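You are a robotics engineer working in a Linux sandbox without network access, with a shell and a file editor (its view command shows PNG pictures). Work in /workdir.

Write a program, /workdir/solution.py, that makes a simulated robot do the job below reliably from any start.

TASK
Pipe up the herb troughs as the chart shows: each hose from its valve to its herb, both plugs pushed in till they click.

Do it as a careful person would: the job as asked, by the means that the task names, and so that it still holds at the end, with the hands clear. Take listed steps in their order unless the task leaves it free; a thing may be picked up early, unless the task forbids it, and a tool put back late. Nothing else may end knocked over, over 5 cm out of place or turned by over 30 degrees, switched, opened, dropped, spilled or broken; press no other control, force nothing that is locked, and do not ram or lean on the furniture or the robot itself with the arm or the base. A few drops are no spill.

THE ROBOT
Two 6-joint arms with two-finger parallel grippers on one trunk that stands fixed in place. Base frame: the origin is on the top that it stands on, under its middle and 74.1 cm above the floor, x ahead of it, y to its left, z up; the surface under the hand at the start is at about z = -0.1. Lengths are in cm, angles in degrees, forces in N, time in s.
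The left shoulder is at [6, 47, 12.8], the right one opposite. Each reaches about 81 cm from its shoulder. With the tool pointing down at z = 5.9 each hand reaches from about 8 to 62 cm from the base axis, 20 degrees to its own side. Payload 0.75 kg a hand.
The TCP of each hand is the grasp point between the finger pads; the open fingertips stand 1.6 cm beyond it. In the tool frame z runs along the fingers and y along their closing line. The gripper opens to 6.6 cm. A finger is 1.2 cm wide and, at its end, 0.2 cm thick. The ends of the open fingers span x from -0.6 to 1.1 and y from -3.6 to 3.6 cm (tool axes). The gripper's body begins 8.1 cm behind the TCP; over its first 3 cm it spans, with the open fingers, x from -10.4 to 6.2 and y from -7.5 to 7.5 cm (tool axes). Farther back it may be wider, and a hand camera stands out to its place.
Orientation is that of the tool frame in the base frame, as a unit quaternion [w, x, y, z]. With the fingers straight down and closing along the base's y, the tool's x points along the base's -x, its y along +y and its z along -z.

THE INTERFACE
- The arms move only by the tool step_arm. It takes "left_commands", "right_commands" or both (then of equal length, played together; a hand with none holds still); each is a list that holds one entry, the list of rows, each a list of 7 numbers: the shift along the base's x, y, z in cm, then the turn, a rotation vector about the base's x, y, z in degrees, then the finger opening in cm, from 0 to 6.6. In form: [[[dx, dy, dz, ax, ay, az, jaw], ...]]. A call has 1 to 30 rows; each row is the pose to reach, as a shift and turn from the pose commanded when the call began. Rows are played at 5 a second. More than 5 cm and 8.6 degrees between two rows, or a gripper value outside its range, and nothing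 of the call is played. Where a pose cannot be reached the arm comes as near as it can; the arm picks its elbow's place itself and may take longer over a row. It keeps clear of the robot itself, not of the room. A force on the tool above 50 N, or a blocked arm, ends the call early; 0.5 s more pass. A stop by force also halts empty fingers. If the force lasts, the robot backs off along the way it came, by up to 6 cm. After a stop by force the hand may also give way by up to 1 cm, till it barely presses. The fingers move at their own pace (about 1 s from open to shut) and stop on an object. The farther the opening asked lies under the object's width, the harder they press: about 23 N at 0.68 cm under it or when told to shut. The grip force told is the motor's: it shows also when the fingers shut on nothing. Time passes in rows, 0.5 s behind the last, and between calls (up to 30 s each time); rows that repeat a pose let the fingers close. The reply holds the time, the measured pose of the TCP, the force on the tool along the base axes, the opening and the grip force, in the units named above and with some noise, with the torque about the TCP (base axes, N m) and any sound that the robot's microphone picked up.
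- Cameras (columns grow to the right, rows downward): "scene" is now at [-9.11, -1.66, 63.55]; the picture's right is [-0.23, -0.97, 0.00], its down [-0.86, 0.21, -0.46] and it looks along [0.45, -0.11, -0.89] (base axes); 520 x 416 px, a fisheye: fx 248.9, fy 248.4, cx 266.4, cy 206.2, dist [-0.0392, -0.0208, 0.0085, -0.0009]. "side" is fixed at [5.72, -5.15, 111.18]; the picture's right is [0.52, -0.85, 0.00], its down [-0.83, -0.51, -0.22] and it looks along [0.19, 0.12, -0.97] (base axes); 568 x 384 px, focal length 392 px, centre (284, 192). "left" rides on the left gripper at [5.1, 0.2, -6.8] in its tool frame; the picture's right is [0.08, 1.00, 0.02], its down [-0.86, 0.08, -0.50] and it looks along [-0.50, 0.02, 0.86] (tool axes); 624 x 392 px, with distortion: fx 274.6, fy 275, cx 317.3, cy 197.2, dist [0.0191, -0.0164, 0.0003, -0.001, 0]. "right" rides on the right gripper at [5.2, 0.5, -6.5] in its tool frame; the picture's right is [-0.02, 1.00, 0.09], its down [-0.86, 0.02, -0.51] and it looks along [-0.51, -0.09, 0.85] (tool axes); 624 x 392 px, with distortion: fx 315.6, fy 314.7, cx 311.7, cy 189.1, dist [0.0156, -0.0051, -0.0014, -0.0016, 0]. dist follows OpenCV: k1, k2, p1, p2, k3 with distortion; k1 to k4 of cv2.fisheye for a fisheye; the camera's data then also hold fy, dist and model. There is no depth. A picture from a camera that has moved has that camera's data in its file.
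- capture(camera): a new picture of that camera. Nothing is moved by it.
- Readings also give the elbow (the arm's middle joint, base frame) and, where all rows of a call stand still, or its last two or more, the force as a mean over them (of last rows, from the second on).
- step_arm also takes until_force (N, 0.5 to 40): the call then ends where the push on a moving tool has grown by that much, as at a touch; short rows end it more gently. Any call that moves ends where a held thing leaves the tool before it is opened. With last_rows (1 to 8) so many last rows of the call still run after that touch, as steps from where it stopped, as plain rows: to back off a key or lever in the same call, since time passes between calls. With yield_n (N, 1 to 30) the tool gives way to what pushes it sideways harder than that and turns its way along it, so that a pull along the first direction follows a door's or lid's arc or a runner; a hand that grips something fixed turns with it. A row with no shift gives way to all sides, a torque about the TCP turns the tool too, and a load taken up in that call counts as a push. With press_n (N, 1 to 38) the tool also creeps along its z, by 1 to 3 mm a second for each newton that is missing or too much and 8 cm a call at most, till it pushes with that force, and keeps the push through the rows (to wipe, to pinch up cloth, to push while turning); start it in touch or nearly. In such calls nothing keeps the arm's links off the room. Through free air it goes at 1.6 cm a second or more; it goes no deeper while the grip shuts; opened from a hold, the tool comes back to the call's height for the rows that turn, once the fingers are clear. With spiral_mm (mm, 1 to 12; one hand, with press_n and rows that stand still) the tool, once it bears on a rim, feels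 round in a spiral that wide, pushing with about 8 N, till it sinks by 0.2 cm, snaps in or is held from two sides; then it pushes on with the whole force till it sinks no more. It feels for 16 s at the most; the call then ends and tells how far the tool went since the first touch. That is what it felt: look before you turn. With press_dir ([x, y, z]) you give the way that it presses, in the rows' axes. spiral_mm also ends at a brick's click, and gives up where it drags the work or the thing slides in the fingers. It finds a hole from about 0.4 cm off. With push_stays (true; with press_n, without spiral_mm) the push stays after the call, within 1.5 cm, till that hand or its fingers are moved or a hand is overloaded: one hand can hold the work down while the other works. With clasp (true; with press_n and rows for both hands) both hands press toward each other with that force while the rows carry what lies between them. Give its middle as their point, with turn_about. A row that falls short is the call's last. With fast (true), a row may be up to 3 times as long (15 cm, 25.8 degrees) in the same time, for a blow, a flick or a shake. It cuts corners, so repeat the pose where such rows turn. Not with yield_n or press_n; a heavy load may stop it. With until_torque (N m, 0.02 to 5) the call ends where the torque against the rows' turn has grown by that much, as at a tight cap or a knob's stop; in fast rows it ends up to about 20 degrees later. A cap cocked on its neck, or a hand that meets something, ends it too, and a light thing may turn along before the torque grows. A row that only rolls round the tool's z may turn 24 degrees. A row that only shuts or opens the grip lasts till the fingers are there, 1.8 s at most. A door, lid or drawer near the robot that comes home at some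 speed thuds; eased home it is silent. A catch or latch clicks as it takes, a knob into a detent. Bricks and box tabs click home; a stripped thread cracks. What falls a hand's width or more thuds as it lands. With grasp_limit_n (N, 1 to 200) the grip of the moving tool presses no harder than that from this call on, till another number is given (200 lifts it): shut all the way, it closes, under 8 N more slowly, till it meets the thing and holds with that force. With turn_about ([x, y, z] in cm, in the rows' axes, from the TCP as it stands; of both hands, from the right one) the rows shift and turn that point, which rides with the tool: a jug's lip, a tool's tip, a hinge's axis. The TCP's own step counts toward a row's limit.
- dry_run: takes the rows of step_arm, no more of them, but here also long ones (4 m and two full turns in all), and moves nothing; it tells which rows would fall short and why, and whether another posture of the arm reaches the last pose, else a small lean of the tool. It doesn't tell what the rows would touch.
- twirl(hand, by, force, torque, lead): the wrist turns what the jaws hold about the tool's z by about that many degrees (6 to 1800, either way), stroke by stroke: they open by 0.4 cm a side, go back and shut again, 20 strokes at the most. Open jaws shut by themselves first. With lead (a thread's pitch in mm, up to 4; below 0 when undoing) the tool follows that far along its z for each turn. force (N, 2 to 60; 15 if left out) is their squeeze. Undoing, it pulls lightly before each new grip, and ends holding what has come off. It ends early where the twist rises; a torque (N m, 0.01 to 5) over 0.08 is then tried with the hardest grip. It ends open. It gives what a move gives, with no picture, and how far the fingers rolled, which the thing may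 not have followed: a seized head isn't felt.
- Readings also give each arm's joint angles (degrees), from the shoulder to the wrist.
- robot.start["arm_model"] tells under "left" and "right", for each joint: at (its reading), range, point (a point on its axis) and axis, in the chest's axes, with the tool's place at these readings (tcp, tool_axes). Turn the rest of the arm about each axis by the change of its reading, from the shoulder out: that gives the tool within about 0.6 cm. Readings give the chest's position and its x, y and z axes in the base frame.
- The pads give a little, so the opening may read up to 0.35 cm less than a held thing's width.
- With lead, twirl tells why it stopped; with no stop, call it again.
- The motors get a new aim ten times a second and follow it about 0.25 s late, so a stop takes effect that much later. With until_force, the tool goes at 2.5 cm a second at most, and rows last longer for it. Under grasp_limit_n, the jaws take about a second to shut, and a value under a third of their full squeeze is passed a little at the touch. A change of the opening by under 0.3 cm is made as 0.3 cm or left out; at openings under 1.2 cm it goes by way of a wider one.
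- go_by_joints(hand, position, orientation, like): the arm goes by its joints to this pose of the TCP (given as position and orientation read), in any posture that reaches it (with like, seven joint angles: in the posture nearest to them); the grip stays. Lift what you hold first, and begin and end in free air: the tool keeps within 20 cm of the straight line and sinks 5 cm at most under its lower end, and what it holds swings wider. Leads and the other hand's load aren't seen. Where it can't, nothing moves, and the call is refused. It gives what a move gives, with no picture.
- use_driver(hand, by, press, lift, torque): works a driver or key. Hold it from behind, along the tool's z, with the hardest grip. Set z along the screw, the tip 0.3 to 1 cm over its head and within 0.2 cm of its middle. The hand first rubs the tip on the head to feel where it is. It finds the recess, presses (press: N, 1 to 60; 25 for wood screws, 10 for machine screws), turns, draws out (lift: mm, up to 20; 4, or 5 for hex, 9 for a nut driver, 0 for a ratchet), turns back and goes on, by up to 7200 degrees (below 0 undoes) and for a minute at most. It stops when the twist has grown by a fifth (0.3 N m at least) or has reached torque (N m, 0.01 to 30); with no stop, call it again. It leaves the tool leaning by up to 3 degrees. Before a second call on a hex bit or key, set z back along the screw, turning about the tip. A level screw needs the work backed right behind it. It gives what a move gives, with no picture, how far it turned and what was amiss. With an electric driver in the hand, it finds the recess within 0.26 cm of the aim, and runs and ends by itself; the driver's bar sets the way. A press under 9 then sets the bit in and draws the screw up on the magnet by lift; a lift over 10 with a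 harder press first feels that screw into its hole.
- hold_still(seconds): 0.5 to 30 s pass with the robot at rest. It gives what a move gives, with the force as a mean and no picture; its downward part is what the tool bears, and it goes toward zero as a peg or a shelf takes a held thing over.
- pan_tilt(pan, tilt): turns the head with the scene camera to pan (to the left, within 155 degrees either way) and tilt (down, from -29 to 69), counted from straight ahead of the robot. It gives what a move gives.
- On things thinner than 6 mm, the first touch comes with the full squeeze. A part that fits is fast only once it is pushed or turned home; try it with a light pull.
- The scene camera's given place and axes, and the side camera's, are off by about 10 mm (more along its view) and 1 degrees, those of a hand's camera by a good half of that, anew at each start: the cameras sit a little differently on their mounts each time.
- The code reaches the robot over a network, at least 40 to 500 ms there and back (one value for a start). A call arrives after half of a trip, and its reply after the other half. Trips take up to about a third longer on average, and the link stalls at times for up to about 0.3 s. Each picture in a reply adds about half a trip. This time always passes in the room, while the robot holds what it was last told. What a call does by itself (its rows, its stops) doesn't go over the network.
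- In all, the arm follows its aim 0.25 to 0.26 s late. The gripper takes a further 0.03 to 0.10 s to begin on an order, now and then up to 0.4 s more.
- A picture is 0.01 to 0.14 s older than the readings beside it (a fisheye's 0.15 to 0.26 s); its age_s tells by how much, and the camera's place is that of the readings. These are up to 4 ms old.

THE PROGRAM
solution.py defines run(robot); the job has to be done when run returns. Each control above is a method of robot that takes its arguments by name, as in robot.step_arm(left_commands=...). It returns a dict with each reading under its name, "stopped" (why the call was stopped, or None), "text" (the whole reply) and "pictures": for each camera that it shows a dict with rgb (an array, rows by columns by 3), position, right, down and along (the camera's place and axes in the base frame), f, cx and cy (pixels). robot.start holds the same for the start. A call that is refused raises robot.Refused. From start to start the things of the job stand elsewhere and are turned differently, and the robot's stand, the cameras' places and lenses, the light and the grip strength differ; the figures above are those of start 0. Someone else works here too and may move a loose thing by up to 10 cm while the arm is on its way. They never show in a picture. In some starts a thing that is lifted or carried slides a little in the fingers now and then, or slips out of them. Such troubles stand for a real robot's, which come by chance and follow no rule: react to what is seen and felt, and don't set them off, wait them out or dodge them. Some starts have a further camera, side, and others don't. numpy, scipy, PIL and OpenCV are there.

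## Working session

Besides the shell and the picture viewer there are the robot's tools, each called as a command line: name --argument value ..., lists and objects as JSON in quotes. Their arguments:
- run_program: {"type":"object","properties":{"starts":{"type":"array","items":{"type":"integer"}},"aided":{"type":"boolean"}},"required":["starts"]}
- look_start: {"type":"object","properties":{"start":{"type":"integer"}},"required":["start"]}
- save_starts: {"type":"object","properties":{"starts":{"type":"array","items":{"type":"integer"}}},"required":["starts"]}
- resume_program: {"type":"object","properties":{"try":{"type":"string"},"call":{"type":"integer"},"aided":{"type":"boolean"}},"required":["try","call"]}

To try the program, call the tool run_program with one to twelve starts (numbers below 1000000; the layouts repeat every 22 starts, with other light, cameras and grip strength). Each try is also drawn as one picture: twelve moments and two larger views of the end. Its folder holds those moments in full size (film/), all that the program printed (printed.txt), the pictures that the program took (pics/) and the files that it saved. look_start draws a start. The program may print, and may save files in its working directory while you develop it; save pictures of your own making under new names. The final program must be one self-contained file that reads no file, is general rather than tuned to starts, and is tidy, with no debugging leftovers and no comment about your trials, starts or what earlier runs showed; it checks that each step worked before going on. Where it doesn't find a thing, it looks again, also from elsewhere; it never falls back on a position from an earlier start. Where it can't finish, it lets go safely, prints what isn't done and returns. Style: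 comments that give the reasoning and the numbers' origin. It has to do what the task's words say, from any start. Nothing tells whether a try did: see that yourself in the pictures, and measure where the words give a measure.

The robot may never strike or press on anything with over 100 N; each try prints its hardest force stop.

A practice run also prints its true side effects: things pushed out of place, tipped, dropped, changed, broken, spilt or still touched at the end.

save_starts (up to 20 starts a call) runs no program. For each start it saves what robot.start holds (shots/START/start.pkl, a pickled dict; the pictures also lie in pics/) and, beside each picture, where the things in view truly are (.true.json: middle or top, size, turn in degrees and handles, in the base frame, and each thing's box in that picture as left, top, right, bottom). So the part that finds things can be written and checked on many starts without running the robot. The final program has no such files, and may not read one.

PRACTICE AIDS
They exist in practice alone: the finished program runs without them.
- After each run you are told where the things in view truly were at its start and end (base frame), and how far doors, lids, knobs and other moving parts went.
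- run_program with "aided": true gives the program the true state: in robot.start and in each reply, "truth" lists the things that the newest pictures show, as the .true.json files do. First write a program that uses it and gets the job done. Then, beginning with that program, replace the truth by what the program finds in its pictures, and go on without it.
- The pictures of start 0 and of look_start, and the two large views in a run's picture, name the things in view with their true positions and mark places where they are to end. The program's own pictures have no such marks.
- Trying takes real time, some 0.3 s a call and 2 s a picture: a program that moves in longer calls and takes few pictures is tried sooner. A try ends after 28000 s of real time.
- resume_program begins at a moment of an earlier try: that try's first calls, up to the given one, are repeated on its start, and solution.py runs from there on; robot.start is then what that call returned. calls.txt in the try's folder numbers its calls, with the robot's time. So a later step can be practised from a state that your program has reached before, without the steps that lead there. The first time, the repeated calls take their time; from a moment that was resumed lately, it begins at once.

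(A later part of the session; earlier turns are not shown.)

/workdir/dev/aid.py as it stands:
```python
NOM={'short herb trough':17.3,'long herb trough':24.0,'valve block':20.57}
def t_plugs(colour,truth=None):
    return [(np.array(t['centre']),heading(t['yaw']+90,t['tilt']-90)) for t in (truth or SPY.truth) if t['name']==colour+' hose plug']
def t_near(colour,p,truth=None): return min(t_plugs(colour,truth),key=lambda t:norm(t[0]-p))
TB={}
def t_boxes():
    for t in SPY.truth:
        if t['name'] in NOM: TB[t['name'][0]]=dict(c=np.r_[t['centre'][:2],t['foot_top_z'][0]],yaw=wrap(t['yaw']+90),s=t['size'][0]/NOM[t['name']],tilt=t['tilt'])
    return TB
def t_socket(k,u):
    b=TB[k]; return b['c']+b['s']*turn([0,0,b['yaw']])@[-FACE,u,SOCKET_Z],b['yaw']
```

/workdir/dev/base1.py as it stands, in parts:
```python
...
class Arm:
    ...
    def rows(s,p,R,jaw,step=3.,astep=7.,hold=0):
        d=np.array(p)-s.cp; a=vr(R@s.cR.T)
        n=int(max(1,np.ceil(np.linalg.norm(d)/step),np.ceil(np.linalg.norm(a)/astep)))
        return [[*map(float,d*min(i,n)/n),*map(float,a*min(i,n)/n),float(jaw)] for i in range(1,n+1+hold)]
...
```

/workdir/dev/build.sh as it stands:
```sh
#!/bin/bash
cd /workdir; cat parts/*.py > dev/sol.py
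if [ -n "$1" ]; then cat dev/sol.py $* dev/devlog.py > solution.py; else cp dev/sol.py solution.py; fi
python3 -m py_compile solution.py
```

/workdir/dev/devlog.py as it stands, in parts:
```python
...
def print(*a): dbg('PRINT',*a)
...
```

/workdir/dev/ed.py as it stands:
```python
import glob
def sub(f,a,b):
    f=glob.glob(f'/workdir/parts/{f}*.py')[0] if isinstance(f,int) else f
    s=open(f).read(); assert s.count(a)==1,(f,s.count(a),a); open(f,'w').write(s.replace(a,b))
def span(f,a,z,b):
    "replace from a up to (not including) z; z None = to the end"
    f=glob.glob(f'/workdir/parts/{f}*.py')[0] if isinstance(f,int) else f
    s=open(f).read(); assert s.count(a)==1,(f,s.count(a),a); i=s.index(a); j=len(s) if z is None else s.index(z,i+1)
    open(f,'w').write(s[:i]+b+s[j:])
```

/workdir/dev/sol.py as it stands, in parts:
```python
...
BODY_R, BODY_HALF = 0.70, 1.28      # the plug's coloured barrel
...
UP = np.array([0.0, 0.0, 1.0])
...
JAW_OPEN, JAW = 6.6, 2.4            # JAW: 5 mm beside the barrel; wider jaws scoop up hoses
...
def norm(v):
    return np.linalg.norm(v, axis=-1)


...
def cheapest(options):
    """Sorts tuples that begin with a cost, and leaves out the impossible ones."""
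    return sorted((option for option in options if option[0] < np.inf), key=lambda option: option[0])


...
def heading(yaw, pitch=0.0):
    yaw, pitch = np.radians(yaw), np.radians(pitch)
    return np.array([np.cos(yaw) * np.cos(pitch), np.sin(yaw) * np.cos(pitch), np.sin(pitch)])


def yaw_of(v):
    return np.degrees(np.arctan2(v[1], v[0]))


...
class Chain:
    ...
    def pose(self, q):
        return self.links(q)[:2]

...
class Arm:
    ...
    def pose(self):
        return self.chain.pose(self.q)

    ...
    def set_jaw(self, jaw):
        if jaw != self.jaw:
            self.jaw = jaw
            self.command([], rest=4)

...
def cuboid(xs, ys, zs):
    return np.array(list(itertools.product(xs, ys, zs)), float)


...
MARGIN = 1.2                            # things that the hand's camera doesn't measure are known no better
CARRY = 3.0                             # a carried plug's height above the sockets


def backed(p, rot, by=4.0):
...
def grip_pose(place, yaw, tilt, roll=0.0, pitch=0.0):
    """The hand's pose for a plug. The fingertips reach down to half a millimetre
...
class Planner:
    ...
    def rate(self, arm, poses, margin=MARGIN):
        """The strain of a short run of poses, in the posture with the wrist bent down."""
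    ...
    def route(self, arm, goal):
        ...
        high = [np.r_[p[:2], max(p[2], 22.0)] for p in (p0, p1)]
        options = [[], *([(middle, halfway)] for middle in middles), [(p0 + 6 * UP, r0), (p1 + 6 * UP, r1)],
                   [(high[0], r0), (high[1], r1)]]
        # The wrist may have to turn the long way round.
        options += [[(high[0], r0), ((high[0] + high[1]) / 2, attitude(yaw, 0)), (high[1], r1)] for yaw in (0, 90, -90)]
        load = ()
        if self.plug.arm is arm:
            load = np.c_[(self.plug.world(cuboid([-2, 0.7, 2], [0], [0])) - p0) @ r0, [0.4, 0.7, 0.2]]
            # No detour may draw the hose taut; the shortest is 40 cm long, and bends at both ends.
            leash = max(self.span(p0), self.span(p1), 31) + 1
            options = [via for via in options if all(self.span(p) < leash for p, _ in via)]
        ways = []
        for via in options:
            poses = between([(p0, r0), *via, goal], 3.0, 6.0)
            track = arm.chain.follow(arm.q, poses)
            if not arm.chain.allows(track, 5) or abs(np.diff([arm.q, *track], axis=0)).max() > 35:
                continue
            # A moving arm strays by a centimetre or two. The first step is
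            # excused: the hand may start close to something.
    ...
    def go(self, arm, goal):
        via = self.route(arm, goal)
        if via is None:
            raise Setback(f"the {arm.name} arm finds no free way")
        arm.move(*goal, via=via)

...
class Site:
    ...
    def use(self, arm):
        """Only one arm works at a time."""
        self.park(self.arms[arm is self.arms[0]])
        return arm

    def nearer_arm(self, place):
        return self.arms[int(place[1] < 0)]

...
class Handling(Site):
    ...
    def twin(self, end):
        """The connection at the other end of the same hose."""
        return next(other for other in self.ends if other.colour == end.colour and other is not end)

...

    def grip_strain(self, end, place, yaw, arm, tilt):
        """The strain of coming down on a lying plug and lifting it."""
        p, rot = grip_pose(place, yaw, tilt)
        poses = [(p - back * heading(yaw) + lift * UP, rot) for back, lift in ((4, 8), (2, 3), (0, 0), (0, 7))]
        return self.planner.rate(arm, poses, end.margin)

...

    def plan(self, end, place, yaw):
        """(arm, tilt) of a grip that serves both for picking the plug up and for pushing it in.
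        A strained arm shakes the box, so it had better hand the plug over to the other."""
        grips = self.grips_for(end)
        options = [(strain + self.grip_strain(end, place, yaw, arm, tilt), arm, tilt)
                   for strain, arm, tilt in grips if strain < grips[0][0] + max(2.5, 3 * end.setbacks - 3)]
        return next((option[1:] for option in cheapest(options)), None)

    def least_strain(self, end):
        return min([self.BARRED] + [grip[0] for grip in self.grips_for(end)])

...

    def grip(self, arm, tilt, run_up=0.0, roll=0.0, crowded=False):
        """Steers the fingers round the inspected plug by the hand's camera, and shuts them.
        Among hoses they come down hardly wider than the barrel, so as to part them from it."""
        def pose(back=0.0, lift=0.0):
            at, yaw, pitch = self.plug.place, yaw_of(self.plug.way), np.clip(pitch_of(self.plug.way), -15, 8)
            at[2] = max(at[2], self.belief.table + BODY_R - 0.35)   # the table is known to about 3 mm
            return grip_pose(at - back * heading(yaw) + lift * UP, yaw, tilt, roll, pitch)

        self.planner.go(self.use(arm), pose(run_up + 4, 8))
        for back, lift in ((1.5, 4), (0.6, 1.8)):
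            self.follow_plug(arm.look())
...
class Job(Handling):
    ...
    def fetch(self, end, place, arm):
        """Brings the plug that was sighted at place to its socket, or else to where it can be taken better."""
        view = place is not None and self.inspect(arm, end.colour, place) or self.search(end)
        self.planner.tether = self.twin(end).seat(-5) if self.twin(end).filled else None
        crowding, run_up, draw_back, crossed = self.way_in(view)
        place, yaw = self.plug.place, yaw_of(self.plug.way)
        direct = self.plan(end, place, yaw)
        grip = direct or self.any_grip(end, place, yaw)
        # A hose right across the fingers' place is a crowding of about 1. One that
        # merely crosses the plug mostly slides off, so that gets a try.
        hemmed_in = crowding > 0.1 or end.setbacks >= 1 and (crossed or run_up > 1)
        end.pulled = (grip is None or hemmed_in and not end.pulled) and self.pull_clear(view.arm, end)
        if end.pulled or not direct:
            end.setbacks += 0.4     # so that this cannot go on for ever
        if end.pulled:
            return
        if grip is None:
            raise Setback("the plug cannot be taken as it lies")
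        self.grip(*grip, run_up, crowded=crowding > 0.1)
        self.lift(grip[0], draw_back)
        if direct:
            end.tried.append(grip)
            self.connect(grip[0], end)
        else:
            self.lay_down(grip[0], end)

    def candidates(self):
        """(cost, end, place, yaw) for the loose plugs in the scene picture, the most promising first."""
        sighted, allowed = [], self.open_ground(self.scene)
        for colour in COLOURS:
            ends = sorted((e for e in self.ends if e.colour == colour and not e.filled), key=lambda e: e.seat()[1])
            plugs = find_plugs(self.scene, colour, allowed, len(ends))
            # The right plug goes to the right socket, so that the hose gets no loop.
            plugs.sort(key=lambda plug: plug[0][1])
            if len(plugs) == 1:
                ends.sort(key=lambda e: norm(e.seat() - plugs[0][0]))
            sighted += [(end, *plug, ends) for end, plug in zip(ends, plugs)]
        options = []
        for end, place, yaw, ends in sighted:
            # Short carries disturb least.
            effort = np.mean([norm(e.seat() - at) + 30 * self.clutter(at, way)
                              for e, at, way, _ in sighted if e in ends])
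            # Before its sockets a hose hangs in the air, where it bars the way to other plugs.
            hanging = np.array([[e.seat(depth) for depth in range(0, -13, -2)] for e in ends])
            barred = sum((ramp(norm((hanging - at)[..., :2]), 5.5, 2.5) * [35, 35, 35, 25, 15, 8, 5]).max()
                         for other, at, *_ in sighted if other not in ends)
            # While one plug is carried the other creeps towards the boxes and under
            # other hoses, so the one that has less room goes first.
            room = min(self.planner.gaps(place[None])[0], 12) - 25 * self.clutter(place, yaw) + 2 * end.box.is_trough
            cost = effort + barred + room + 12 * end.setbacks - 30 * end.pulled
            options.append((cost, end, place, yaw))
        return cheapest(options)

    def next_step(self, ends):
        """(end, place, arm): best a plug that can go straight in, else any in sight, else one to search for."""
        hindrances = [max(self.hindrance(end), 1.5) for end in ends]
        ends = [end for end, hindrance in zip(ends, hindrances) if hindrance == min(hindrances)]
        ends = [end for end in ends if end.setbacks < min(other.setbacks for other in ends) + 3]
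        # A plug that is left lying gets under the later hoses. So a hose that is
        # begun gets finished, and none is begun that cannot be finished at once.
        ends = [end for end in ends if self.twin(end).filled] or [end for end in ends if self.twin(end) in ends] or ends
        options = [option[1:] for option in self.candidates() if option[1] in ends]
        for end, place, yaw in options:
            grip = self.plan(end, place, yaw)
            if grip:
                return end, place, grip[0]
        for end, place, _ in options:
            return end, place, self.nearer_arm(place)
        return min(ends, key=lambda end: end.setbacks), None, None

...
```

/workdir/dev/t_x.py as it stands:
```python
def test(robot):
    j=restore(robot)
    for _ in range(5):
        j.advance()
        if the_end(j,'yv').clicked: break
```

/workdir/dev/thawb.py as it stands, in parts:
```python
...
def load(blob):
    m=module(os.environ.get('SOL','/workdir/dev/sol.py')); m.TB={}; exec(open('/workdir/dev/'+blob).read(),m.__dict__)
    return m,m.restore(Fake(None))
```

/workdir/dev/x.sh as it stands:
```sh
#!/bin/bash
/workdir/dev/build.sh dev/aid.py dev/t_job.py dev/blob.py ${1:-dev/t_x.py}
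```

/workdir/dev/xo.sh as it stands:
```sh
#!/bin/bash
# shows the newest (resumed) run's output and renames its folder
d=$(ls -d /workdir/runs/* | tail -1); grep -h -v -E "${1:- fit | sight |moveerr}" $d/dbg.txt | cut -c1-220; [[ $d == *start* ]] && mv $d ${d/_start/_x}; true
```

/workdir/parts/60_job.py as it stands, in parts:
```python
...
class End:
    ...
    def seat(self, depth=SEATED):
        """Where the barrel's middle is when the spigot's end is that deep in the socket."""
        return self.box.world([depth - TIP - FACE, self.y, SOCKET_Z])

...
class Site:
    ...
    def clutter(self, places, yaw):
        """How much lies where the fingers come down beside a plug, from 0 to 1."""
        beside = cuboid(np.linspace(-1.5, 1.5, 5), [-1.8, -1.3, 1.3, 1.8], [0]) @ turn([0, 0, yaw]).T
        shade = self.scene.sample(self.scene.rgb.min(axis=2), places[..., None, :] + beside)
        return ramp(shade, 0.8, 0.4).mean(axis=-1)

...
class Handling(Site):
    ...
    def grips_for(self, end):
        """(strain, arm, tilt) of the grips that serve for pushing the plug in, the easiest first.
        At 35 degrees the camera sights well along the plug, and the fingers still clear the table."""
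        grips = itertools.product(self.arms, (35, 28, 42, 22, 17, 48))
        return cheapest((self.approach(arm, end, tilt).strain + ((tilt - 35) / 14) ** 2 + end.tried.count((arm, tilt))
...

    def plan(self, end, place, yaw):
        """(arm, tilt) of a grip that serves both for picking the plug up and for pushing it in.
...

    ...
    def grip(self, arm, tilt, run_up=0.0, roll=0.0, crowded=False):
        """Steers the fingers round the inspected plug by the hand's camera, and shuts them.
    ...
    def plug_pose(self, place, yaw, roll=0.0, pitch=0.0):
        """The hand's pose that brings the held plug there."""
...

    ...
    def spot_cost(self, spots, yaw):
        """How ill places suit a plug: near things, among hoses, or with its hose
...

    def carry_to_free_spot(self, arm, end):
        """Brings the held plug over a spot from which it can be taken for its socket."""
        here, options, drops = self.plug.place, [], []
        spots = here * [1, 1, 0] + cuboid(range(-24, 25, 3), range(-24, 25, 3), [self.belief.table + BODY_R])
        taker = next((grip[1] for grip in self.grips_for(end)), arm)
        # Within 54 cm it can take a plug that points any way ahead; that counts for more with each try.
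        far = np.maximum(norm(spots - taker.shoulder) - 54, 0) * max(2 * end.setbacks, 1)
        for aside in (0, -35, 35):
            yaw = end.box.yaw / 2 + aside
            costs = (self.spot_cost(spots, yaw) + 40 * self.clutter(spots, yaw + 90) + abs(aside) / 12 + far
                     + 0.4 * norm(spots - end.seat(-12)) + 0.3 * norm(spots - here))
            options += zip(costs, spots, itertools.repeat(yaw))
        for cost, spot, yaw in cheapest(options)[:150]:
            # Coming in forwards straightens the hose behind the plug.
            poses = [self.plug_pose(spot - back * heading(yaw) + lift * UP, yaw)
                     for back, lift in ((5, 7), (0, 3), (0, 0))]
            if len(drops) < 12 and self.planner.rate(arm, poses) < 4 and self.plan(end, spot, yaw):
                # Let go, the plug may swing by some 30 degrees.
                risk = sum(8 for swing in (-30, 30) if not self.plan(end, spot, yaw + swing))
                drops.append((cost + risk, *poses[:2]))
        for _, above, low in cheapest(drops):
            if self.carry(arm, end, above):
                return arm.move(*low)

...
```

```bash
cd /workdir; python3 - <<'E'
import sys; sys.path.insert(0,'/workdir/dev')
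from ed import *
span(60,'    def carry_to_free_spot(self, arm, end):','        for _, above, low in cheapest(drops):','''    def carry_to_free_spot(self, arm, end):
        """Brings the held plug over a spot from which it can be taken for its socket,
        if possible even should its hose swing it back to the way that it points now."""
        here, now, options, drops = self.plug.place, yaw_of(self.plug.way), [], []
        spots = here * [1, 1, 0] + cuboid(range(-24, 25, 3), range(-24, 25, 3), [self.belief.table + BODY_R])
        leash = max(self.planner.span(end.seat(-5)), LEASH)
        taker = next((grip[1] for grip in self.grips_for(end)), arm)
        # The taker's wrist will be 9 cm behind the plug, and is at ease within 54 cm of its shoulder.
        far = np.maximum(norm(spots - 9 * heading(now) - taker.shoulder) - 54, 0) * 5 * min(end.setbacks, 1)
        far[self.planner.span(spots) > leash] = np.inf
        for yaw in end.box.yaw / 2 + np.arange(-70, 71, 35):
            costs = (self.spot_cost(spots, yaw) + 40 * self.clutter(spots, yaw + 90) + abs(yaw - now) / 12 + far
                     + 0.4 * norm(spots - end.seat(-12)) + 0.3 * norm(spots - here))
            options += zip(costs, spots, itertools.repeat(yaw))
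        for cost, spot, yaw in cheapest(options)[:250]:
            # Coming in forwards straightens the hose behind the plug.
            poses = [self.plug_pose(spot - back * heading(yaw) + lift * UP, yaw)
                     for back, lift in ((5, 7), (0, 3), (0, 0))]
            if len(drops) < 20 and self.planner.rate(arm, poses) < 4 and self.plan(end, spot, yaw):
                risk = sum(6 for swung in np.linspace(yaw, now, 4)[1:] if not self.plan(end, spot, swung))
                drops.append((cost + risk, *poses[:2]))
''')
sub(50,'''CARRY = 3.0                             # a carried plug's height above the sockets
''','''CARRY = 3.0                             # a carried plug's height above the sockets
LEASH = 31.0                            # any hose spans this: the shortest is 40 cm long, and bends at both ends
''')
sub(50,'''            # No detour may draw the hose taut; the shortest is 40 cm long, and bends at both ends.
            leash = max(self.span(p0), self.span(p1), 31) + 1
''','''            leash = max(self.span(p0), self.span(p1), LEASH) + 1      # no detour may draw the hose taut
''')
E
grep -n "def carry_to_free_spot" -A28 parts/60_job.py | tail -9; dev/x.sh
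```

```text
487-                drops.append((cost + risk, *poses[:2]))
488-        for _, above, low in cheapest(drops):
489-            if self.carry(arm, end, above):
490-                return arm.move(*low)
491-
492-    def lay_down(self, arm, end):
493-        """Puts the held plug on the table, and lets go."""
494-        with contextlib.suppress(Setback):
495-            if arm.opening > 0.8 and self.plug.place[2] > self.belief.table + 3.8:
```

resume_program --try "049_start99" --call 465 --aided true

```text
start 99: the program ran to its end; ended at 1049 s after 139 calls; force stops 0; side effects: none; picture: runs/052_start99/film.png
truly, at the start (base frame, cm): drip hose with red plugs middle [26.7, 37.5, -0.3]; red hose plug middle [40.4, 40.6, -0.1], turned -96.0 degrees; red hose plug middle [35.5, 32.1, 0.0], turned -90.0 degrees; drip hose with blue plugs middle [28.0, 25.9, -0.3]; blue hose plug middle [40.2, 23.5, -0.1], turned -127.0 degrees; blue hose plug middle [34.9, 14.5, -0.1], turned -126.0 degrees; drip hose with yellow plugs middle [25.3, -6.2, -0.5]; yellow hose plug middle [37.2, -1.2, -0.1], turned -91.0 degrees; yellow hose plug middle [37.0, -11.6, -0.1], turned -91.0 degrees; drip hose with white plugs middle [21.4, -2.9, -0.3]; white hose plug middle [33.6, 2.7, -0.1], turned -89.0 degrees; white hose plug middle [32.8, -8.2, -0.1], turned -87.0 degrees; drip hose with orange plugs middle [18.4, -22.9, -0.5]; orange hose plug middle [32.1, -19.8, -0.1], turned -97.0 degrees; orange hose plug middle [27.4, -31.8, -0.1], turned -107.0 degrees; valve block middle [49.7, 2.1, 4.0], turned -114.0 degrees
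truly, at the end (base frame, cm): drip hose with red plugs middle [34.8, 17.1, 1.6]; red hose plug middle [44.5, 22.7, 3.9], turned -88.0 degrees; red hose plug middle [47.3, 11.7, 3.8], turned -112.0 degrees; drip hose with blue plugs middle [34.4, 19.0, 1.5]; blue hose plug middle [44.3, 31.4, 3.8], turned -87.0 degrees; blue hose plug middle [44.1, 4.6, 3.8], turned -115.0 degrees; drip hose with yellow plugs middle [31.6, -25.3, 0.7]; yellow hose plug middle [34.5, -11.8, 0.0], turned -42.0 degrees; yellow hose plug middle [45.1, -23.0, 3.8], turned -39.0 degrees; drip hose with white plugs middle [40.6, -15.0, 2.1]; white hose plug middle [42.5, 1.0, 3.8], turned -112.0 degrees; white hose plug middle [51.3, -27.7, 3.8], turned -40.0 degrees; drip hose with orange plugs middle [18.2, -23.1, -0.5]; orange hose plug middle [31.5, -21.9, -0.1], turned -107.0 degrees; orange hose plug middle [27.4, -32.0, -0.1], turned -109.0 degrees; valve block middle [49.7, 2.1, 4.0], turned -114.0 degrees
```

```bash
cd /workdir; dev/xo.sh " fit | sight |moveerr|twist|shut|gripped"
```

```text
   1     0 CANDS p1 yv(34,-10,60) ol(27,-32,-20) ov(32,-20,-10)
   1     0 FETCH the yellow plug at the valve block [33.66 -9.59  0.02]
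   3   827  WAY yellow p2 [0. 0. 0. 0.]
   3   827 PICK right yellow [33.4  -9.84  0.7  57.56 -0.32] 0.00 20
  16   843  LAY DOWN
  29   866 CANDS p8 yv(32,-5,70) ov(32,-20,-10) ol(27,-32,-20)
  29   866 FETCH the yellow plug at the valve block [32.03 -5.24  0.02]
  31   870  WAY yellow p9 [0. 0. 0. 0.]
  31   870 PICK right yellow [32.04 -4.74  0.69 74.71  0.87] 0.00 20
  46   889  LAY DOWN
  59   912 CANDS p16 ov(32,-21,-10) ol(27,-32,-20) yv(36,-10,-120)
  59   912 FETCH the yellow plug at the valve block [36.4  -9.78  0.04]
  61   916  WAY yellow p17 [0. 1. 3. 0.]
  61   916 PICK right yellow [36.29 -9.65  0.66 47.45 -0.19] 1.00 20
  78   937  LAY DOWN
  92   962 CANDS p24 yv(29,1,90) ov(32,-21,-10) ol(27,-32,-20)
  92   962 FETCH the yellow plug at the valve block [28.54  1.16  0.05]
  94   966  WAY yellow p25 [0. 0. 0. 0.]
  94   966 PICK right yellow [28.63  1.41  0.71 87.55 -1.54] 0.00 20
 110   990  LAY DOWN
 121  1011 CANDS p31 ov(31,-22,-20) ol(27,-32,-20) yv(37,-9,50)
 121  1011 FETCH the yellow plug at the valve block [36.75 -9.23  0.05]
 123  1015  WAY yellow p32 [0.   2.   4.25 0.  ]
 127  1021  PULL p33 the yellow plug at the valve block ('right', array([ 33.81, -12.34,   0.81]), array([ 31.06, -15.25,   0.81]))
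 139  1049 END cpu 32.29 pics 33
```

```bash
cd /workdir; cat > dev/o_lay.py <<'E'
import sys,pickle,glob,numpy as np
from scipy.spatial.transform import Rotation as R
np.set_printoptions(suppress=True,linewidth=200,precision=1)
d=glob.glob('/workdir/runs/'+sys.argv[1])[0]; n=sys.argv[2]; col=sys.argv[3]
L=pickle.load(open(d+'/log.pkl','rb'))['log']
for i,e in enumerate(L):
    o=e.get('o',{}); rows=e['kw'].get(n+'_commands',[[]])[0]
    if rows and 3<rows[-1][6]<6 and L[i-1]['o'].get(n+'_opening',9)<2:
        for f in L[i-4:i+7]:
            o=f['o']
            if n+'_position' in o and f['call']!='capture':
                w,x,y,z=o[n+'_orientation']; r=R.from_quat([x,y,z,w]).as_matrix()
                print(f['n'],np.array(o[n+'_position']),'yaw %.0f'%(np.degrees(np.arctan2(r[1,1],r[0,1]))-90),o[n+'_opening'],o.get('heard') or '')
            else: print(f['n'],[(np.round(t['centre'],1),t['yaw']+90) for t in o.get('truth',[]) if t['name'].startswith(col)])
        print()
E
python3 dev/o_lay.py 052_x99 right yellow
```

```text
20 [27.5 -1.6  8.1] yaw 59 1.34 
21 [30.2  2.5  4. ] yaw 59 1.34 
22 [30.1  2.5  1.1] yaw 59 1.34 
23 [30.1  2.5  1. ] yaw 59 1.34 
24 [30.2  2.5  1. ] yaw 59 5.23 
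25 [29.4  1.6  4.8] yaw 59 5.23 
26 [29.3  1.5  4.9] yaw 59 2.45 
27 [ 32.6 -38.   28.3] yaw 0 2.45 
28 [ 32.6 -38.   28.3] yaw 0 2.45 
29 [(array([32.4, -4.5, -0.1]), 75.0), (array([ 45.1, -23. ,   3.8]), 52.0)]
30 [31.1 -5.  12.9] yaw 1 2.45 

50 [26.1  3.4  8.1] yaw 59 1.32 
51 [28.8  7.6  3.9] yaw 59 1.32 
52 [28.9  7.6  1.1] yaw 59 1.32 
53 [28.9  7.6  1.1] yaw 59 1.32 
54 [29.   7.5  1. ] yaw 59 5.23 
55 [28.1  6.5  4.8] yaw 59 5.23 
56 [28.   6.4  4.7] yaw 59 2.42 
57 [ 32.5 -38.1  28.1] yaw 0 2.42 
58 [ 32.6 -38.1  28.3] yaw 0 2.42 
59 [(array([36.4, -9.6,  0. ]), 47.0), (array([ 45.1, -23. ,   3.8]), 51.0)]
60 [35.7 -9.5 13.1] yaw 1 2.42 

83 [25.2 -0.8  8.1] yaw 59 1.32 
84 [27.8  3.5  4. ] yaw 59 1.32 
85 [27.8  3.4  1.2] yaw 59 1.32 
86 [27.8  3.4  1.1] yaw 59 1.32 
87 [27.9  3.4  1.1] yaw 60 5.23 
88 [27.2  2.1  4.8] yaw 59 5.23 
89 [27.1  2.   4.8] yaw 59 2.42 
90 [ 32.6 -38.1  28.2] yaw 1 2.42 
91 [ 32.6 -38.1  28.2] yaw 0 2.42 
92 [(array([28.8,  1.7, -0.1]), 89.0), (array([ 45.1, -23. ,   3.8]), 51.0)]
93 [ 32.6 -38.1  28.2] yaw 0 2.42 

112 [25.7  3.8  8.1] yaw 59 1.34 
113 [28.4  8.   3.9] yaw 59 1.34 
114 [28.3  8.   1.2] yaw 59 1.34 
115 [28.3  8.   1.2] yaw 59 1.34 
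116 [28.3  8.   1. ] yaw 59 5.23 
117 [27.6  6.9  4.9] yaw 59 5.23 
118 [27.4  6.8  4.8] yaw 59 2.45 
119 [ 32.8 -38.   28.3] yaw 1 2.45 
120 [ 32.8 -38.   28.3] yaw 1 2.45 
121 [(array([37.2, -9. , -0.1]), 47.0), (array([ 45.1, -23. ,   3.8]), 50.0)]
122 [35.7 -8.9 13.2] yaw 1 2.45 
```

```bash
cd /workdir; python3 - <<'E'
import sys; sys.path.insert(0,'/workdir/dev')
from ed import *
span(60,'    def carry_to_free_spot(self, arm, end):','        for _, above, low in cheapest(drops):','''    def carry_to_free_spot(self, arm, end):
        """Brings the held plug over a spot from which it can be taken for its socket,
        if possible even should its springy hose swing it back to the way that it points now."""
        here, now, options, drops = self.plug.place, yaw_of(self.plug.way), [], []
        spots = here * [1, 1, 0] + cuboid(range(-24, 25, 3), range(-24, 25, 3), [self.belief.table + BODY_R])
        # The taker's wrist will be 9 cm behind the plug, and is at ease within 54 cm of its shoulder.
        far = np.maximum(norm(spots - 9 * heading(now) - self.taker(end).shoulder) - 54, 0) * min(1 + end.setbacks, 4)
        far[self.planner.span(spots) > LEASH] = np.inf
        for aside in (0, -35, 35):
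            yaw = end.box.yaw / 2 + aside
            costs = (self.spot_cost(spots, yaw) + 40 * self.clutter(spots, yaw + 90) + abs(aside) / 12 + far
                     + 0.4 * norm(spots - end.seat(-12)) + 0.3 * norm(spots - here))
            options += zip(costs, spots, itertools.repeat(yaw))
        for cost, spot, yaw in cheapest(options)[:150]:
            # Coming in forwards straightens the hose behind the plug.
            poses = [self.plug_pose(spot - back * heading(yaw) + lift * UP, yaw)
                     for back, lift in ((5, 7), (0, 3), (0, 0))]
            if len(drops) < 12 and self.planner.rate(arm, poses) < 4 and self.plan(end, spot, yaw):
                risk = sum(8 for swung in (yaw - 30, yaw + 30, now) if not self.plan(end, spot, swung))
                drops.append((cost + risk, *poses[:2]))
''')
sub(60,'''    def least_strain(self, end):''','''    def taker(self, end):
        """The arm that best pushes the plug in."""
        return next((grip[1] for grip in self.grips_for(end)), self.nearer_arm(end.seat()))

    def least_strain(self, end):''')
sub(60,'''    def grip(self, arm, tilt, run_up=0.0, roll=0.0, crowded=False):
        """Steers the fingers round the inspected plug by the hand's camera, and shuts them.
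        Among hoses they come down hardly wider than the barrel, so as to part them from it."""''',
'''    def grip(self, arm, tilt, run_up=0.0, roll=0.0, crowded=False, skew=0.0):
        """Steers the fingers round the inspected plug by the hand's camera, and shuts them.
        Among hoses they come down hardly wider than the barrel, so as to part them from it.
        With a skew they come down wider and turned by that much, and square the plug as they shut."""''')
sub(60,'''lift * UP, yaw, tilt, roll, pitch)

        self.planner.go(self.use(arm), pose(run_up + 4, 8))
''','''lift * UP, yaw + skew, tilt, roll, pitch)

        self.planner.go(self.use(arm), pose(run_up + 4, 8))
        arm.set_jaw(JAW + abs(skew) / 35)
''')
sub(60,'''        direct = self.plan(end, place, yaw)
        grip = direct or''','''        skews = [0] if run_up or crowding > 0.1 else [0, 15, -15, 28, -28, 40, -40]
        skew = next((skew for skew in skews if self.plan(end, place, yaw + skew)), 0)
        direct = self.plan(end, place, yaw + skew)
        grip = direct or''')
sub(60,'''run_up, crowded=crowding > 0.1)''','''run_up, crowded=crowding > 0.1, skew=skew)''')
sub(60,'''            cost = effort + barred + room + 12 * end.setbacks - 30 * end.pulled''',
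'''            # The other one ends up within some 25 cm of this one's socket, where its arm must still get at it.
            stranded = max(norm(end.seat(-10) - self.taker(self.twin(end)).shoulder) - 70, 0) * (len(ends) - 1)
            cost = effort + barred + room + stranded + 12 * end.setbacks - 30 * end.pulled''')
sub(60,'''            grip = self.plan(end, place, yaw)
            if grip:''','''            # From afar, a plug with another hose at its tip seems to point backwards.
            grip = self.plan(end, place, yaw + 180 * (abs(yaw) > 120))
            if grip:''')
E
grep -n "def grip\|'grip'" dev/t_job.py; grep -n "PICK" -B2 -A3 dev/t_job.py | cut -c1-200; dev/x.sh
```

```text
30:hook(Job,'grip',before=lambda j,arm,t,*a,**k:dbg('PICK',arm.name,j.plug.colour,j.belief.x[j.plug.pose],*a,t),after=lambda r,j,arm,*a,**k:dbg('  gripped',arm.opening,j.belief.x[j.plug.pose]))
28-    if OV: OV(fit)
29-hook(Fit,'accept',after=a_accept)
30:hook(Job,'grip',before=lambda j,arm,t,*a,**k:dbg('PICK',arm.name,j.plug.colour,j.belief.x[j.plug.pose],*a,t),after=lambda r,j,arm,*a,**k:dbg('  gripped',arm.opening,j.belief.x[j.plug.pose]))
31-hook(Job,'connect',before=lambda j,arm,e:dbg(' CONNECT',e,e.y,np.array(j.approach(arm,e,j.plug.tilt))))
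32-hook(Job,'reseat',before=lambda j,e:dbg(' CONNECT',e,e.y,'CHECK reseat'))
33-hook(Job,'draw_box',before=lambda j,a,e,r:dbg('CHECK draw_box',e,e.box.way_back),after=lambda r,j,a,e,ro:dbg('CHECK drawn',e.box.way_back,berr(e.box)))
```

```bash
cd /workdir; sed -i "30s/\*a,t),after/*a,t,*(['CHECK skew',k['skew']] if k.get('skew') else [])),after/" dev/t_job.py; dev/x.sh
```

```text
(no output)
```

resume_program --try "049_start99" --call 465 --aided true

```text
start 99: the program ran to its end; ended at 1077 s after 150 calls; force stops 0; side effects: none; picture: runs/053_start99/film.png
truly, at the start (base frame, cm): drip hose with red plugs middle [26.7, 37.5, -0.3]; red hose plug middle [40.4, 40.6, -0.1], turned -96.0 degrees; red hose plug middle [35.5, 32.1, 0.0], turned -90.0 degrees; drip hose with blue plugs middle [28.0, 25.9, -0.3]; blue hose plug middle [40.2, 23.5, -0.1], turned -127.0 degrees; blue hose plug middle [34.9, 14.5, -0.1], turned -126.0 degrees; drip hose with yellow plugs middle [25.3, -6.2, -0.5]; yellow hose plug middle [37.2, -1.2, -0.1], turned -91.0 degrees; yellow hose plug middle [37.0, -11.6, -0.1], turned -91.0 degrees; drip hose with white plugs middle [21.4, -2.9, -0.3]; white hose plug middle [33.6, 2.7, -0.1], turned -89.0 degrees; white hose plug middle [32.8, -8.2, -0.1], turned -87.0 degrees; drip hose with orange plugs middle [18.4, -22.9, -0.5]; orange hose plug middle [32.1, -19.8, -0.1], turned -97.0 degrees; orange hose plug middle [27.4, -31.8, -0.1], turned -107.0 degrees; valve block middle [49.7, 2.1, 4.0], turned -114.0 degrees
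truly, at the end (base frame, cm): drip hose with red plugs middle [34.8, 17.1, 1.6]; red hose plug middle [44.5, 22.7, 3.9], turned -88.0 degrees; red hose plug middle [47.3, 11.7, 3.8], turned -112.0 degrees; drip hose with blue plugs middle [34.4, 19.0, 1.5]; blue hose plug middle [44.3, 31.4, 3.8], turned -87.0 degrees; blue hose plug middle [44.2, 4.6, 3.8], turned -115.0 degrees; drip hose with yellow plugs middle [33.8, -15.4, 2.0]; yellow hose plug middle [37.5, 2.8, 1.1], turned -50.0 degrees; yellow hose plug middle [45.1, -23.0, 3.8], turned -40.0 degrees; drip hose with white plugs middle [40.6, -15.0, 2.1]; white hose plug middle [42.5, 0.9, 3.8], turned -112.0 degrees; white hose plug middle [51.3, -27.7, 3.8], turned -40.0 degrees; drip hose with orange plugs middle [26.1, -6.4, 0.5]; orange hose plug middle [40.9, -2.6, 3.8], turned -113.0 degrees; orange hose plug middle [27.9, -23.3, -0.1], turned -155.0 degrees; valve block middle [49.7, 2.1, 4.0], turned -114.0 degrees
```

```bash
cd /workdir; dev/xo.sh " valve block fit| sight |moveerr|twist" | head -50
```

```text
   1     0 CANDS p1 yv(34,-10,60) ov(32,-20,-10) ol(27,-32,-20)
   1     0 FETCH the yellow plug at the valve block [33.66 -9.59  0.02]
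   3   828       fit p2 Plug ok 1.00/68 z0.5 err [-0.27  0.15 -0.08] yaw 1 pitch 0/-4
   3   828  WAY yellow p2 [0. 0. 0. 0.]
   3   828 PICK right yellow [33.43 -9.85  0.7  57.63  0.09] 0.00 20
   5   832       fit p3 Plug ok 0.95/62 z1.1 err [-0.21  0.23 -0.07] yaw -0 pitch -3/-4
   7   834       fit p4 Plug ok 0.97/63 z0.5 err [-0.24  0.2  -0.02] yaw -0 pitch -4/-4
   9   836       fit p5 Plug ok 0.97/65 z0.2 err [-0.26  0.21 -0.  ] yaw -0 pitch -4/-4
  13   841       fit p6 Plug ok 0.97/59 z0.2 err [-0.27  0.2   0.01] yaw -0 pitch -4/-4
  14   843    shut 1.34
  14   843   gripped 1.34 [  0.19   0.     1.1    0.   -20.21]
  16   844       fit p7 Plug ok 0.94/63 z0.2 held [  0.15  -0.01   1.11  -0.11 -20.18] err [-0.27  0.17 -0.04] yaw -1 pitch -4/-3
  17   846  LAY DOWN
  30   869 CANDS p8 ov(32,-20,-10) yv(30,-5,60) ol(27,-32,-20)
  30   869 FETCH the yellow plug at the valve block [30.08 -5.16  0.02]
  32   874       fit p9 Plug ok 1.00/68 z0.8 err [-0.25  0.13 -0.12] yaw -1 pitch -2/-7
  32   874  WAY yellow p9 [0. 0. 0. 0.]
  32   874 PICK left yellow [30.25 -5.03  0.66 54.32 -2.46] 0.00 35 CHECK skew -40
  37   886       fit p10 Plug ok 0.90/63 z1.1 err [-0.18  0.14 -0.04] yaw -2 pitch -6/-7
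  39   888       fit p11 Plug ok 0.97/63 z0.6 err [-0.23  0.17  0.  ] yaw -2 pitch -6/-7
  41   890       fit p12 Plug ok 1.00/64 z0.5 err [-0.24  0.2   0.03] yaw -2 pitch -7/-7
  44   893       fit p13 Plug ok 0.97/62 z0.4 err [-0.26  0.22  0.04] yaw -2 pitch -7/-7
  45   895    shut 2.59
  45   895 PRINT the yellow plug at the valve block: the fingers did not shut on the plug alone
  45   895  LAY DOWN
  53   909 CANDS p14 ov(32,-20,-10) yv(30,-5,60) ol(27,-32,-20)
  53   909 FETCH the yellow plug at the valve block [30.4  -4.9   0.03]
  55   913       fit p15 Plug ok 1.00/69 z0.7 err [-0.25  0.12 -0.1 ] yaw -0 pitch -2/-7
  55   913  WAY yellow p15 [0. 0. 0. 0.]
  55   913 PICK left yellow [30.25 -5.03  0.68 53.89 -2.25] 0.00 35 CHECK skew -40
  60   925       fit p16 Plug ok 0.98/62 z1.2 err [-0.22  0.13 -0.02] yaw -1 pitch -6/-7
  62   927       fit p17 Plug ok 0.97/63 z0.4 err [-0.25  0.14  0.01] yaw -2 pitch -6/-7
  64   929       fit p18 Plug ok 0.98/64 z0.4 err [-0.27  0.16  0.02] yaw -2 pitch -7/-7
  69   935       fit p19 Plug ok 0.97/62 z0.5 err [-0.28  0.2   0.04] yaw -2 pitch -7/-7
  71   937       fit p20 Plug ok 0.97/62 z0.6 err [-0.29  0.2   0.05] yaw -2 pitch -7/-7
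  73   938       fit p21 Plug ok 0.98/63 z0.3 err [-0.29  0.21  0.05] yaw -2 pitch -7/-7
  74   940    shut 2.54
  74   940 PRINT the yellow plug at the valve block: the fingers did not shut on the plug alone
  74   940  LAY DOWN
  82   953 CANDS p22 ov(32,-20,-10) yv(30,-5,60) ol(27,-32,-20)
  82   953 FETCH the yellow plug at the valve block [30.4  -5.18  0.03]
  84   957       fit p23 Plug ok 1.00/69 z0.8 err [-0.23  0.16 -0.1 ] yaw 0 pitch -2/-7
  84   957  WAY yellow p23 [0. 0. 0. 0.]
  84   957 PICK left yellow [30.23 -5.3   0.68 54.11 -2.22] 0.00 35 CHECK skew -40
  86   962 PRINT the yellow plug at the valve block: the left arm finds no free way
  87   962 CANDS p24 ov(32,-20,-10) ol(27,-32,-20) yv(30,-5,60)
  87   962 FETCH the orange plug at the valve block [ 32.04 -20.28   0.03]
  89   967       fit p25 Plug ok 0.97/67 z0.4 err [-0.38 -0.23  0.12] yaw -0 pitch 0/0
  89   967  WAY orange p25 [0. 0. 0. 0.]
  89   967 PICK right orange [ 31.69 -20.08   0.78  -7.35   0.41] 0.00 35
```

```bash
cd /workdir; python3 - <<'E'
import sys; sys.path.insert(0,'/workdir/dev')
from ed import *
sub(60,'''crowded=False, skew=0.0):''','''crowded=False):''')
sub(60,'''so as to part them from it.
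        With a skew they come down wider and turned by that much, and square the plug as they shut."""''','''so as to part them from it."""''')
sub(60,'''yaw + skew, tilt, roll, pitch)''','''yaw, tilt, roll, pitch)''')
sub(60,'''        arm.set_jaw(JAW + abs(skew) / 35)
''','')
sub(60,'''        skews = [0] if run_up or crowding > 0.1 else [0, 15, -15, 28, -28, 40, -40]
        skew = next((skew for skew in skews if self.plan(end, place, yaw + skew)), 0)
        direct = self.plan(end, place, yaw + skew)
''','''        # Rolled about the plug the hand reaches up to 6 cm farther, but one finger meets the table early.
        rolls = (0, 10, -10, 18, -18) if end.setbacks else (0,)
        roll = next((roll for roll in rolls if self.plan(end, place, yaw, roll)), 0)
        direct = self.plan(end, place, yaw, roll)
''')
sub(60,'''run_up, crowded=crowding > 0.1, skew=skew)''','''run_up, roll, crowded=crowding > 0.1)''')
sub(60,'''    def grip_strain(self, end, place, yaw, arm, tilt):
        """The strain of coming down on a lying plug and lifting it."""
        p, rot = grip_pose(place, yaw, tilt)''','''    def grip_strain(self, end, place, yaw, arm, tilt, roll=0.0):
        """The strain of coming down on a lying plug and lifting it."""
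        p, rot = grip_pose(place, yaw, tilt, roll)''')
sub(60,'''    def plan(self, end, place, yaw):''','''    def plan(self, end, place, yaw, roll=0.0):''')
sub(60,'''(strain + self.grip_strain(end, place, yaw, arm, tilt), arm, tilt)''','''(strain + self.grip_strain(end, place, yaw, arm, tilt, roll), arm, tilt)''')
E
dev/x.sh
```

```text
(no output)
```

resume_program --try "049_start99" --call 465 --aided true

```text
start 99: the program ran to its end; ended at 1026 s after 116 calls; force stops 0; side effects: none; picture: runs/054_start99/film.png
truly, at the start (base frame, cm): drip hose with red plugs middle [26.7, 37.5, -0.3]; red hose plug middle [40.4, 40.6, -0.1], turned -96.0 degrees; red hose plug middle [35.5, 32.1, 0.0], turned -90.0 degrees; drip hose with blue plugs middle [28.0, 25.9, -0.3]; blue hose plug middle [40.2, 23.5, -0.1], turned -127.0 degrees; blue hose plug middle [34.9, 14.5, -0.1], turned -126.0 degrees; drip hose with yellow plugs middle [25.3, -6.2, -0.5]; yellow hose plug middle [37.2, -1.2, -0.1], turned -91.0 degrees; yellow hose plug middle [37.0, -11.6, -0.1], turned -91.0 degrees; drip hose with white plugs middle [21.4, -2.9, -0.3]; white hose plug middle [33.6, 2.7, -0.1], turned -89.0 degrees; white hose plug middle [32.8, -8.2, -0.1], turned -87.0 degrees; drip hose with orange plugs middle [18.4, -22.9, -0.5]; orange hose plug middle [32.1, -19.8, -0.1], turned -97.0 degrees; orange hose plug middle [27.4, -31.8, -0.1], turned -107.0 degrees; valve block middle [49.7, 2.1, 4.0], turned -114.0 degrees
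truly, at the end (base frame, cm): drip hose with red plugs middle [34.8, 17.1, 1.6]; red hose plug middle [44.5, 22.7, 3.9], turned -89.0 degrees; red hose plug middle [47.3, 11.7, 3.8], turned -112.0 degrees; drip hose with blue plugs middle [34.4, 19.0, 1.4]; blue hose plug middle [44.3, 31.4, 3.8], turned -87.0 degrees; blue hose plug middle [44.2, 4.6, 3.8], turned -115.0 degrees; drip hose with yellow plugs middle [39.1, -7.9, 3.2]; yellow hose plug middle [45.7, 8.1, 3.9], turned -112.0 degrees; yellow hose plug middle [45.0, -22.9, 3.8], turned -41.0 degrees; drip hose with white plugs middle [40.6, -15.1, 2.0]; white hose plug middle [42.5, 0.9, 3.8], turned -111.0 degrees; white hose plug middle [51.3, -27.7, 3.8], turned -40.0 degrees; drip hose with orange plugs middle [18.4, -22.9, -0.5]; orange hose plug middle [32.1, -19.9, -0.1], turned -97.0 degrees; orange hose plug middle [27.4, -31.8, -0.1], turned -107.0 degrees; valve block middle [49.7, 2.1, 4.0], turned -114.0 degrees
```

```bash
cd /workdir; dev/xo.sh " fit.*valve| sight |moveerr|twist" | head -60
```

```text
   1     0 CANDS p1 yv(34,-10,60) ov(32,-20,-10) ol(27,-32,-20)
   1     0 FETCH the yellow plug at the valve block [33.66 -9.59  0.02]
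   3   828       fit p2 Plug ok 1.00/67 z0.5 err [-0.28  0.17 -0.06] yaw 0 pitch -0/-4
   3   828  WAY yellow p2 [0. 0. 0. 0.]
   3   828 PICK right yellow [33.4  -9.84  0.72 57.43 -0.44] 0.00 0 20
   5   832       fit p3 Plug ok 0.95/63 z0.9 err [-0.23  0.24 -0.05] yaw -0 pitch -3/-4
   7   834       fit p4 Plug ok 0.97/64 z0.5 err [-0.24  0.21 -0.01] yaw -0 pitch -4/-4
   9   836       fit p5 Plug ok 0.97/67 z0.1 err [-0.25  0.21 -0.01] yaw -0 pitch -4/-4
  12   839       fit p6 Plug ok 0.97/61 z0.4 err [-0.27  0.21  0.02] yaw -0 pitch -4/-4
  13   841    shut 1.34
  13   841   gripped 1.34 [  0.44   0.     1.09   0.   -20.59]
  15   843       fit p7 Plug ok 0.91/65 z0.7 held [  0.3   -0.01   1.06  -0.36 -20.96] err [-0.34  0.23  0.06] yaw -0 pitch -5/-4
  16   844  LAY DOWN
  29   867 CANDS p8 ov(32,-20,-10) yv(30,-5,60) ol(27,-32,-20)
  29   867 FETCH the yellow plug at the valve block [30.08 -5.16  0.02]
  31   872       fit p9 Plug ok 1.00/68 z0.8 err [-0.27  0.15 -0.1 ] yaw -1 pitch -2/-7
  31   872  WAY yellow p9 [0. 0. 0. 0.]
  31   872 PICK right yellow [30.12 -4.94  0.68 55.25 -2.43] 0.00 0 20
  33   876       fit p10 Plug ok 0.95/63 z1.2 err [-0.25  0.2  -0.06] yaw -2 pitch -6/-7
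  35   878       fit p11 Plug ok 0.94/66 z0.5 err [-0.28  0.18 -0.02] yaw -2 pitch -7/-7
  37   880       fit p12 Plug ok 0.97/63 z0.3 err [-0.3   0.18  0.  ] yaw -2 pitch -7/-7
  40   883       fit p13 Plug ok 0.98/56 z0.2 err [-0.31  0.18  0.02] yaw -2 pitch -7/-7
  41   885    shut 1.34
  41   885   gripped 1.34 [  0.17   0.     0.96   0.   -20.21]
  43   887       fit p14 Plug ok 0.89/63 z0.1 held [  0.16  -0.01   0.97  -0.08 -20.41] err [-0.21  0.28 -0.05] yaw -1 pitch -8/-7
  44   888  LAY DOWN
  57   911 CANDS p15 ov(32,-20,-10) yv(28,-4,50) ol(27,-32,-20)
  57   911 FETCH the yellow plug at the valve block [27.86 -4.25  0.03]
  59   916       fit p16 Plug ok 1.00/68 z1.0 err [-0.14  0.09 -0.22] yaw -2 pitch -4/-9
  59   916  WAY yellow p16 [0. 0. 0. 0.]
  59   916 PICK left yellow [27.83 -4.15  0.66 45.35 -4.13] 0.00 -10 17
  63   925       fit p17 Plug ok 0.92/63 z1.3 err [-0.03  0.14 -0.16] yaw -3 pitch -7/-9
  65   928       fit p18 Plug ok 0.97/64 z0.5 err [-0.08  0.17 -0.12] yaw -3 pitch -8/-9
  67   929       fit p19 Plug ok 0.98/64 z0.5 err [-0.09  0.2  -0.09] yaw -3 pitch -8/-9
  70   932       fit p20 Plug ok 1.00/58 z0.5 err [-0.13  0.21 -0.08] yaw -3 pitch -9/-9
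  71   934    shut 1.32
  71   934   gripped 1.32 [  0.18   0.     1.03   0.   -17.14]
  73   936       fit p21 Plug ok 0.89/64 z0.3 held [  0.2    0.     0.98  -0.29 -17.83] err [-0.25  0.2   0.01] yaw -2 pitch -9/-9
  74   938  CONNECT the yellow plug at the valve block 3.81 [ 1.31 10.   -4.    3.  ]
  82   948       fit p22 Plug ok 0.88/64 z0.2 held [  0.21  -0.     0.96  -0.08 -18.05] err [-0.17 -0.27  0.14] yaw -1 pitch 0/1
  84   950       fit p23 Plug ok 0.85/62 z0.2 held [  0.21  -0.     0.95   0.12 -17.99] err [-0.03 -0.22  0.24] yaw -1 pitch -0/0
  86   952       fit p24 Plug ok 0.87/62 z0.1 held [  0.22  -0.     0.94   0.13 -18.  ] err [-0.12 -0.32  0.2 ] yaw -0 pitch 0/1
  88   954       fit p25 Plug ok 0.87/63 z0.2 held [  0.22  -0.     0.93   0.18 -17.89] err [-0.11 -0.24  0.17] yaw -0 pitch 0/1
  90   955       fit p26 Plug ok 0.86/63 z0.1 held [  0.23  -0.     0.92   0.22 -17.93] err [-0.11 -0.29  0.17] yaw -0 pitch 0/1
  91   958   work_in roll 10
  92   958       fit p27 Plug ok 0.86/63 z0.2 held [  0.24  -0.01   0.91   0.1  -17.91] err [-0.14 -0.26  0.24] yaw -1 pitch 0/1
  95   967       fit p28 Plug ok 0.81/63 z0.2 held [  0.25  -0.01   0.9    0.24 -18.06] err [-0.16 -0.33  0.22] yaw -0 pitch -0/0
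  98   975       fit p29 Plug ok 0.81/63 z0.1 held [  0.26  -0.01   0.89   0.2  -18.28] err [-0.22 -0.3   0.29] yaw -0 pitch 0/1
 101   984       fit p30 Plug ok 0.83/64 z0.1 held [  0.27  -0.01   0.89   0.16 -18.55] err [-0.21 -0.29  0.19] yaw -0 pitch -0/1
 104   993       fit p31 Plug ok 0.81/63 z0.1 held [  0.27  -0.01   0.88   0.21 -18.64] err [-0.24 -0.31  0.28] yaw -0 pitch -0/1
 107  1002       fit p32 Plug ok 0.83/63 z0.0 held [  0.28  -0.01   0.88   0.23 -18.73] err [-0.2  -0.34  0.31] yaw -0 pitch -0/1
 110  1010       fit p33 Plug ok 0.83/63 z0.1 held [  0.28  -0.01   0.88   0.31 -18.83] err [-0.22 -0.28  0.3 ] yaw -0 pitch -0/1
 111  1018    heard snap
 113  1019       fit p34 Plug ok 0.81/64 z0.1 held [  0.28  -0.01   0.88   0.29 -18.93] err [-0.21 -0.34  0.21] yaw -1 pitch -0/1
 113  1019   work_in -> True
 116  1026 END cpu 22.70 pics 34
```

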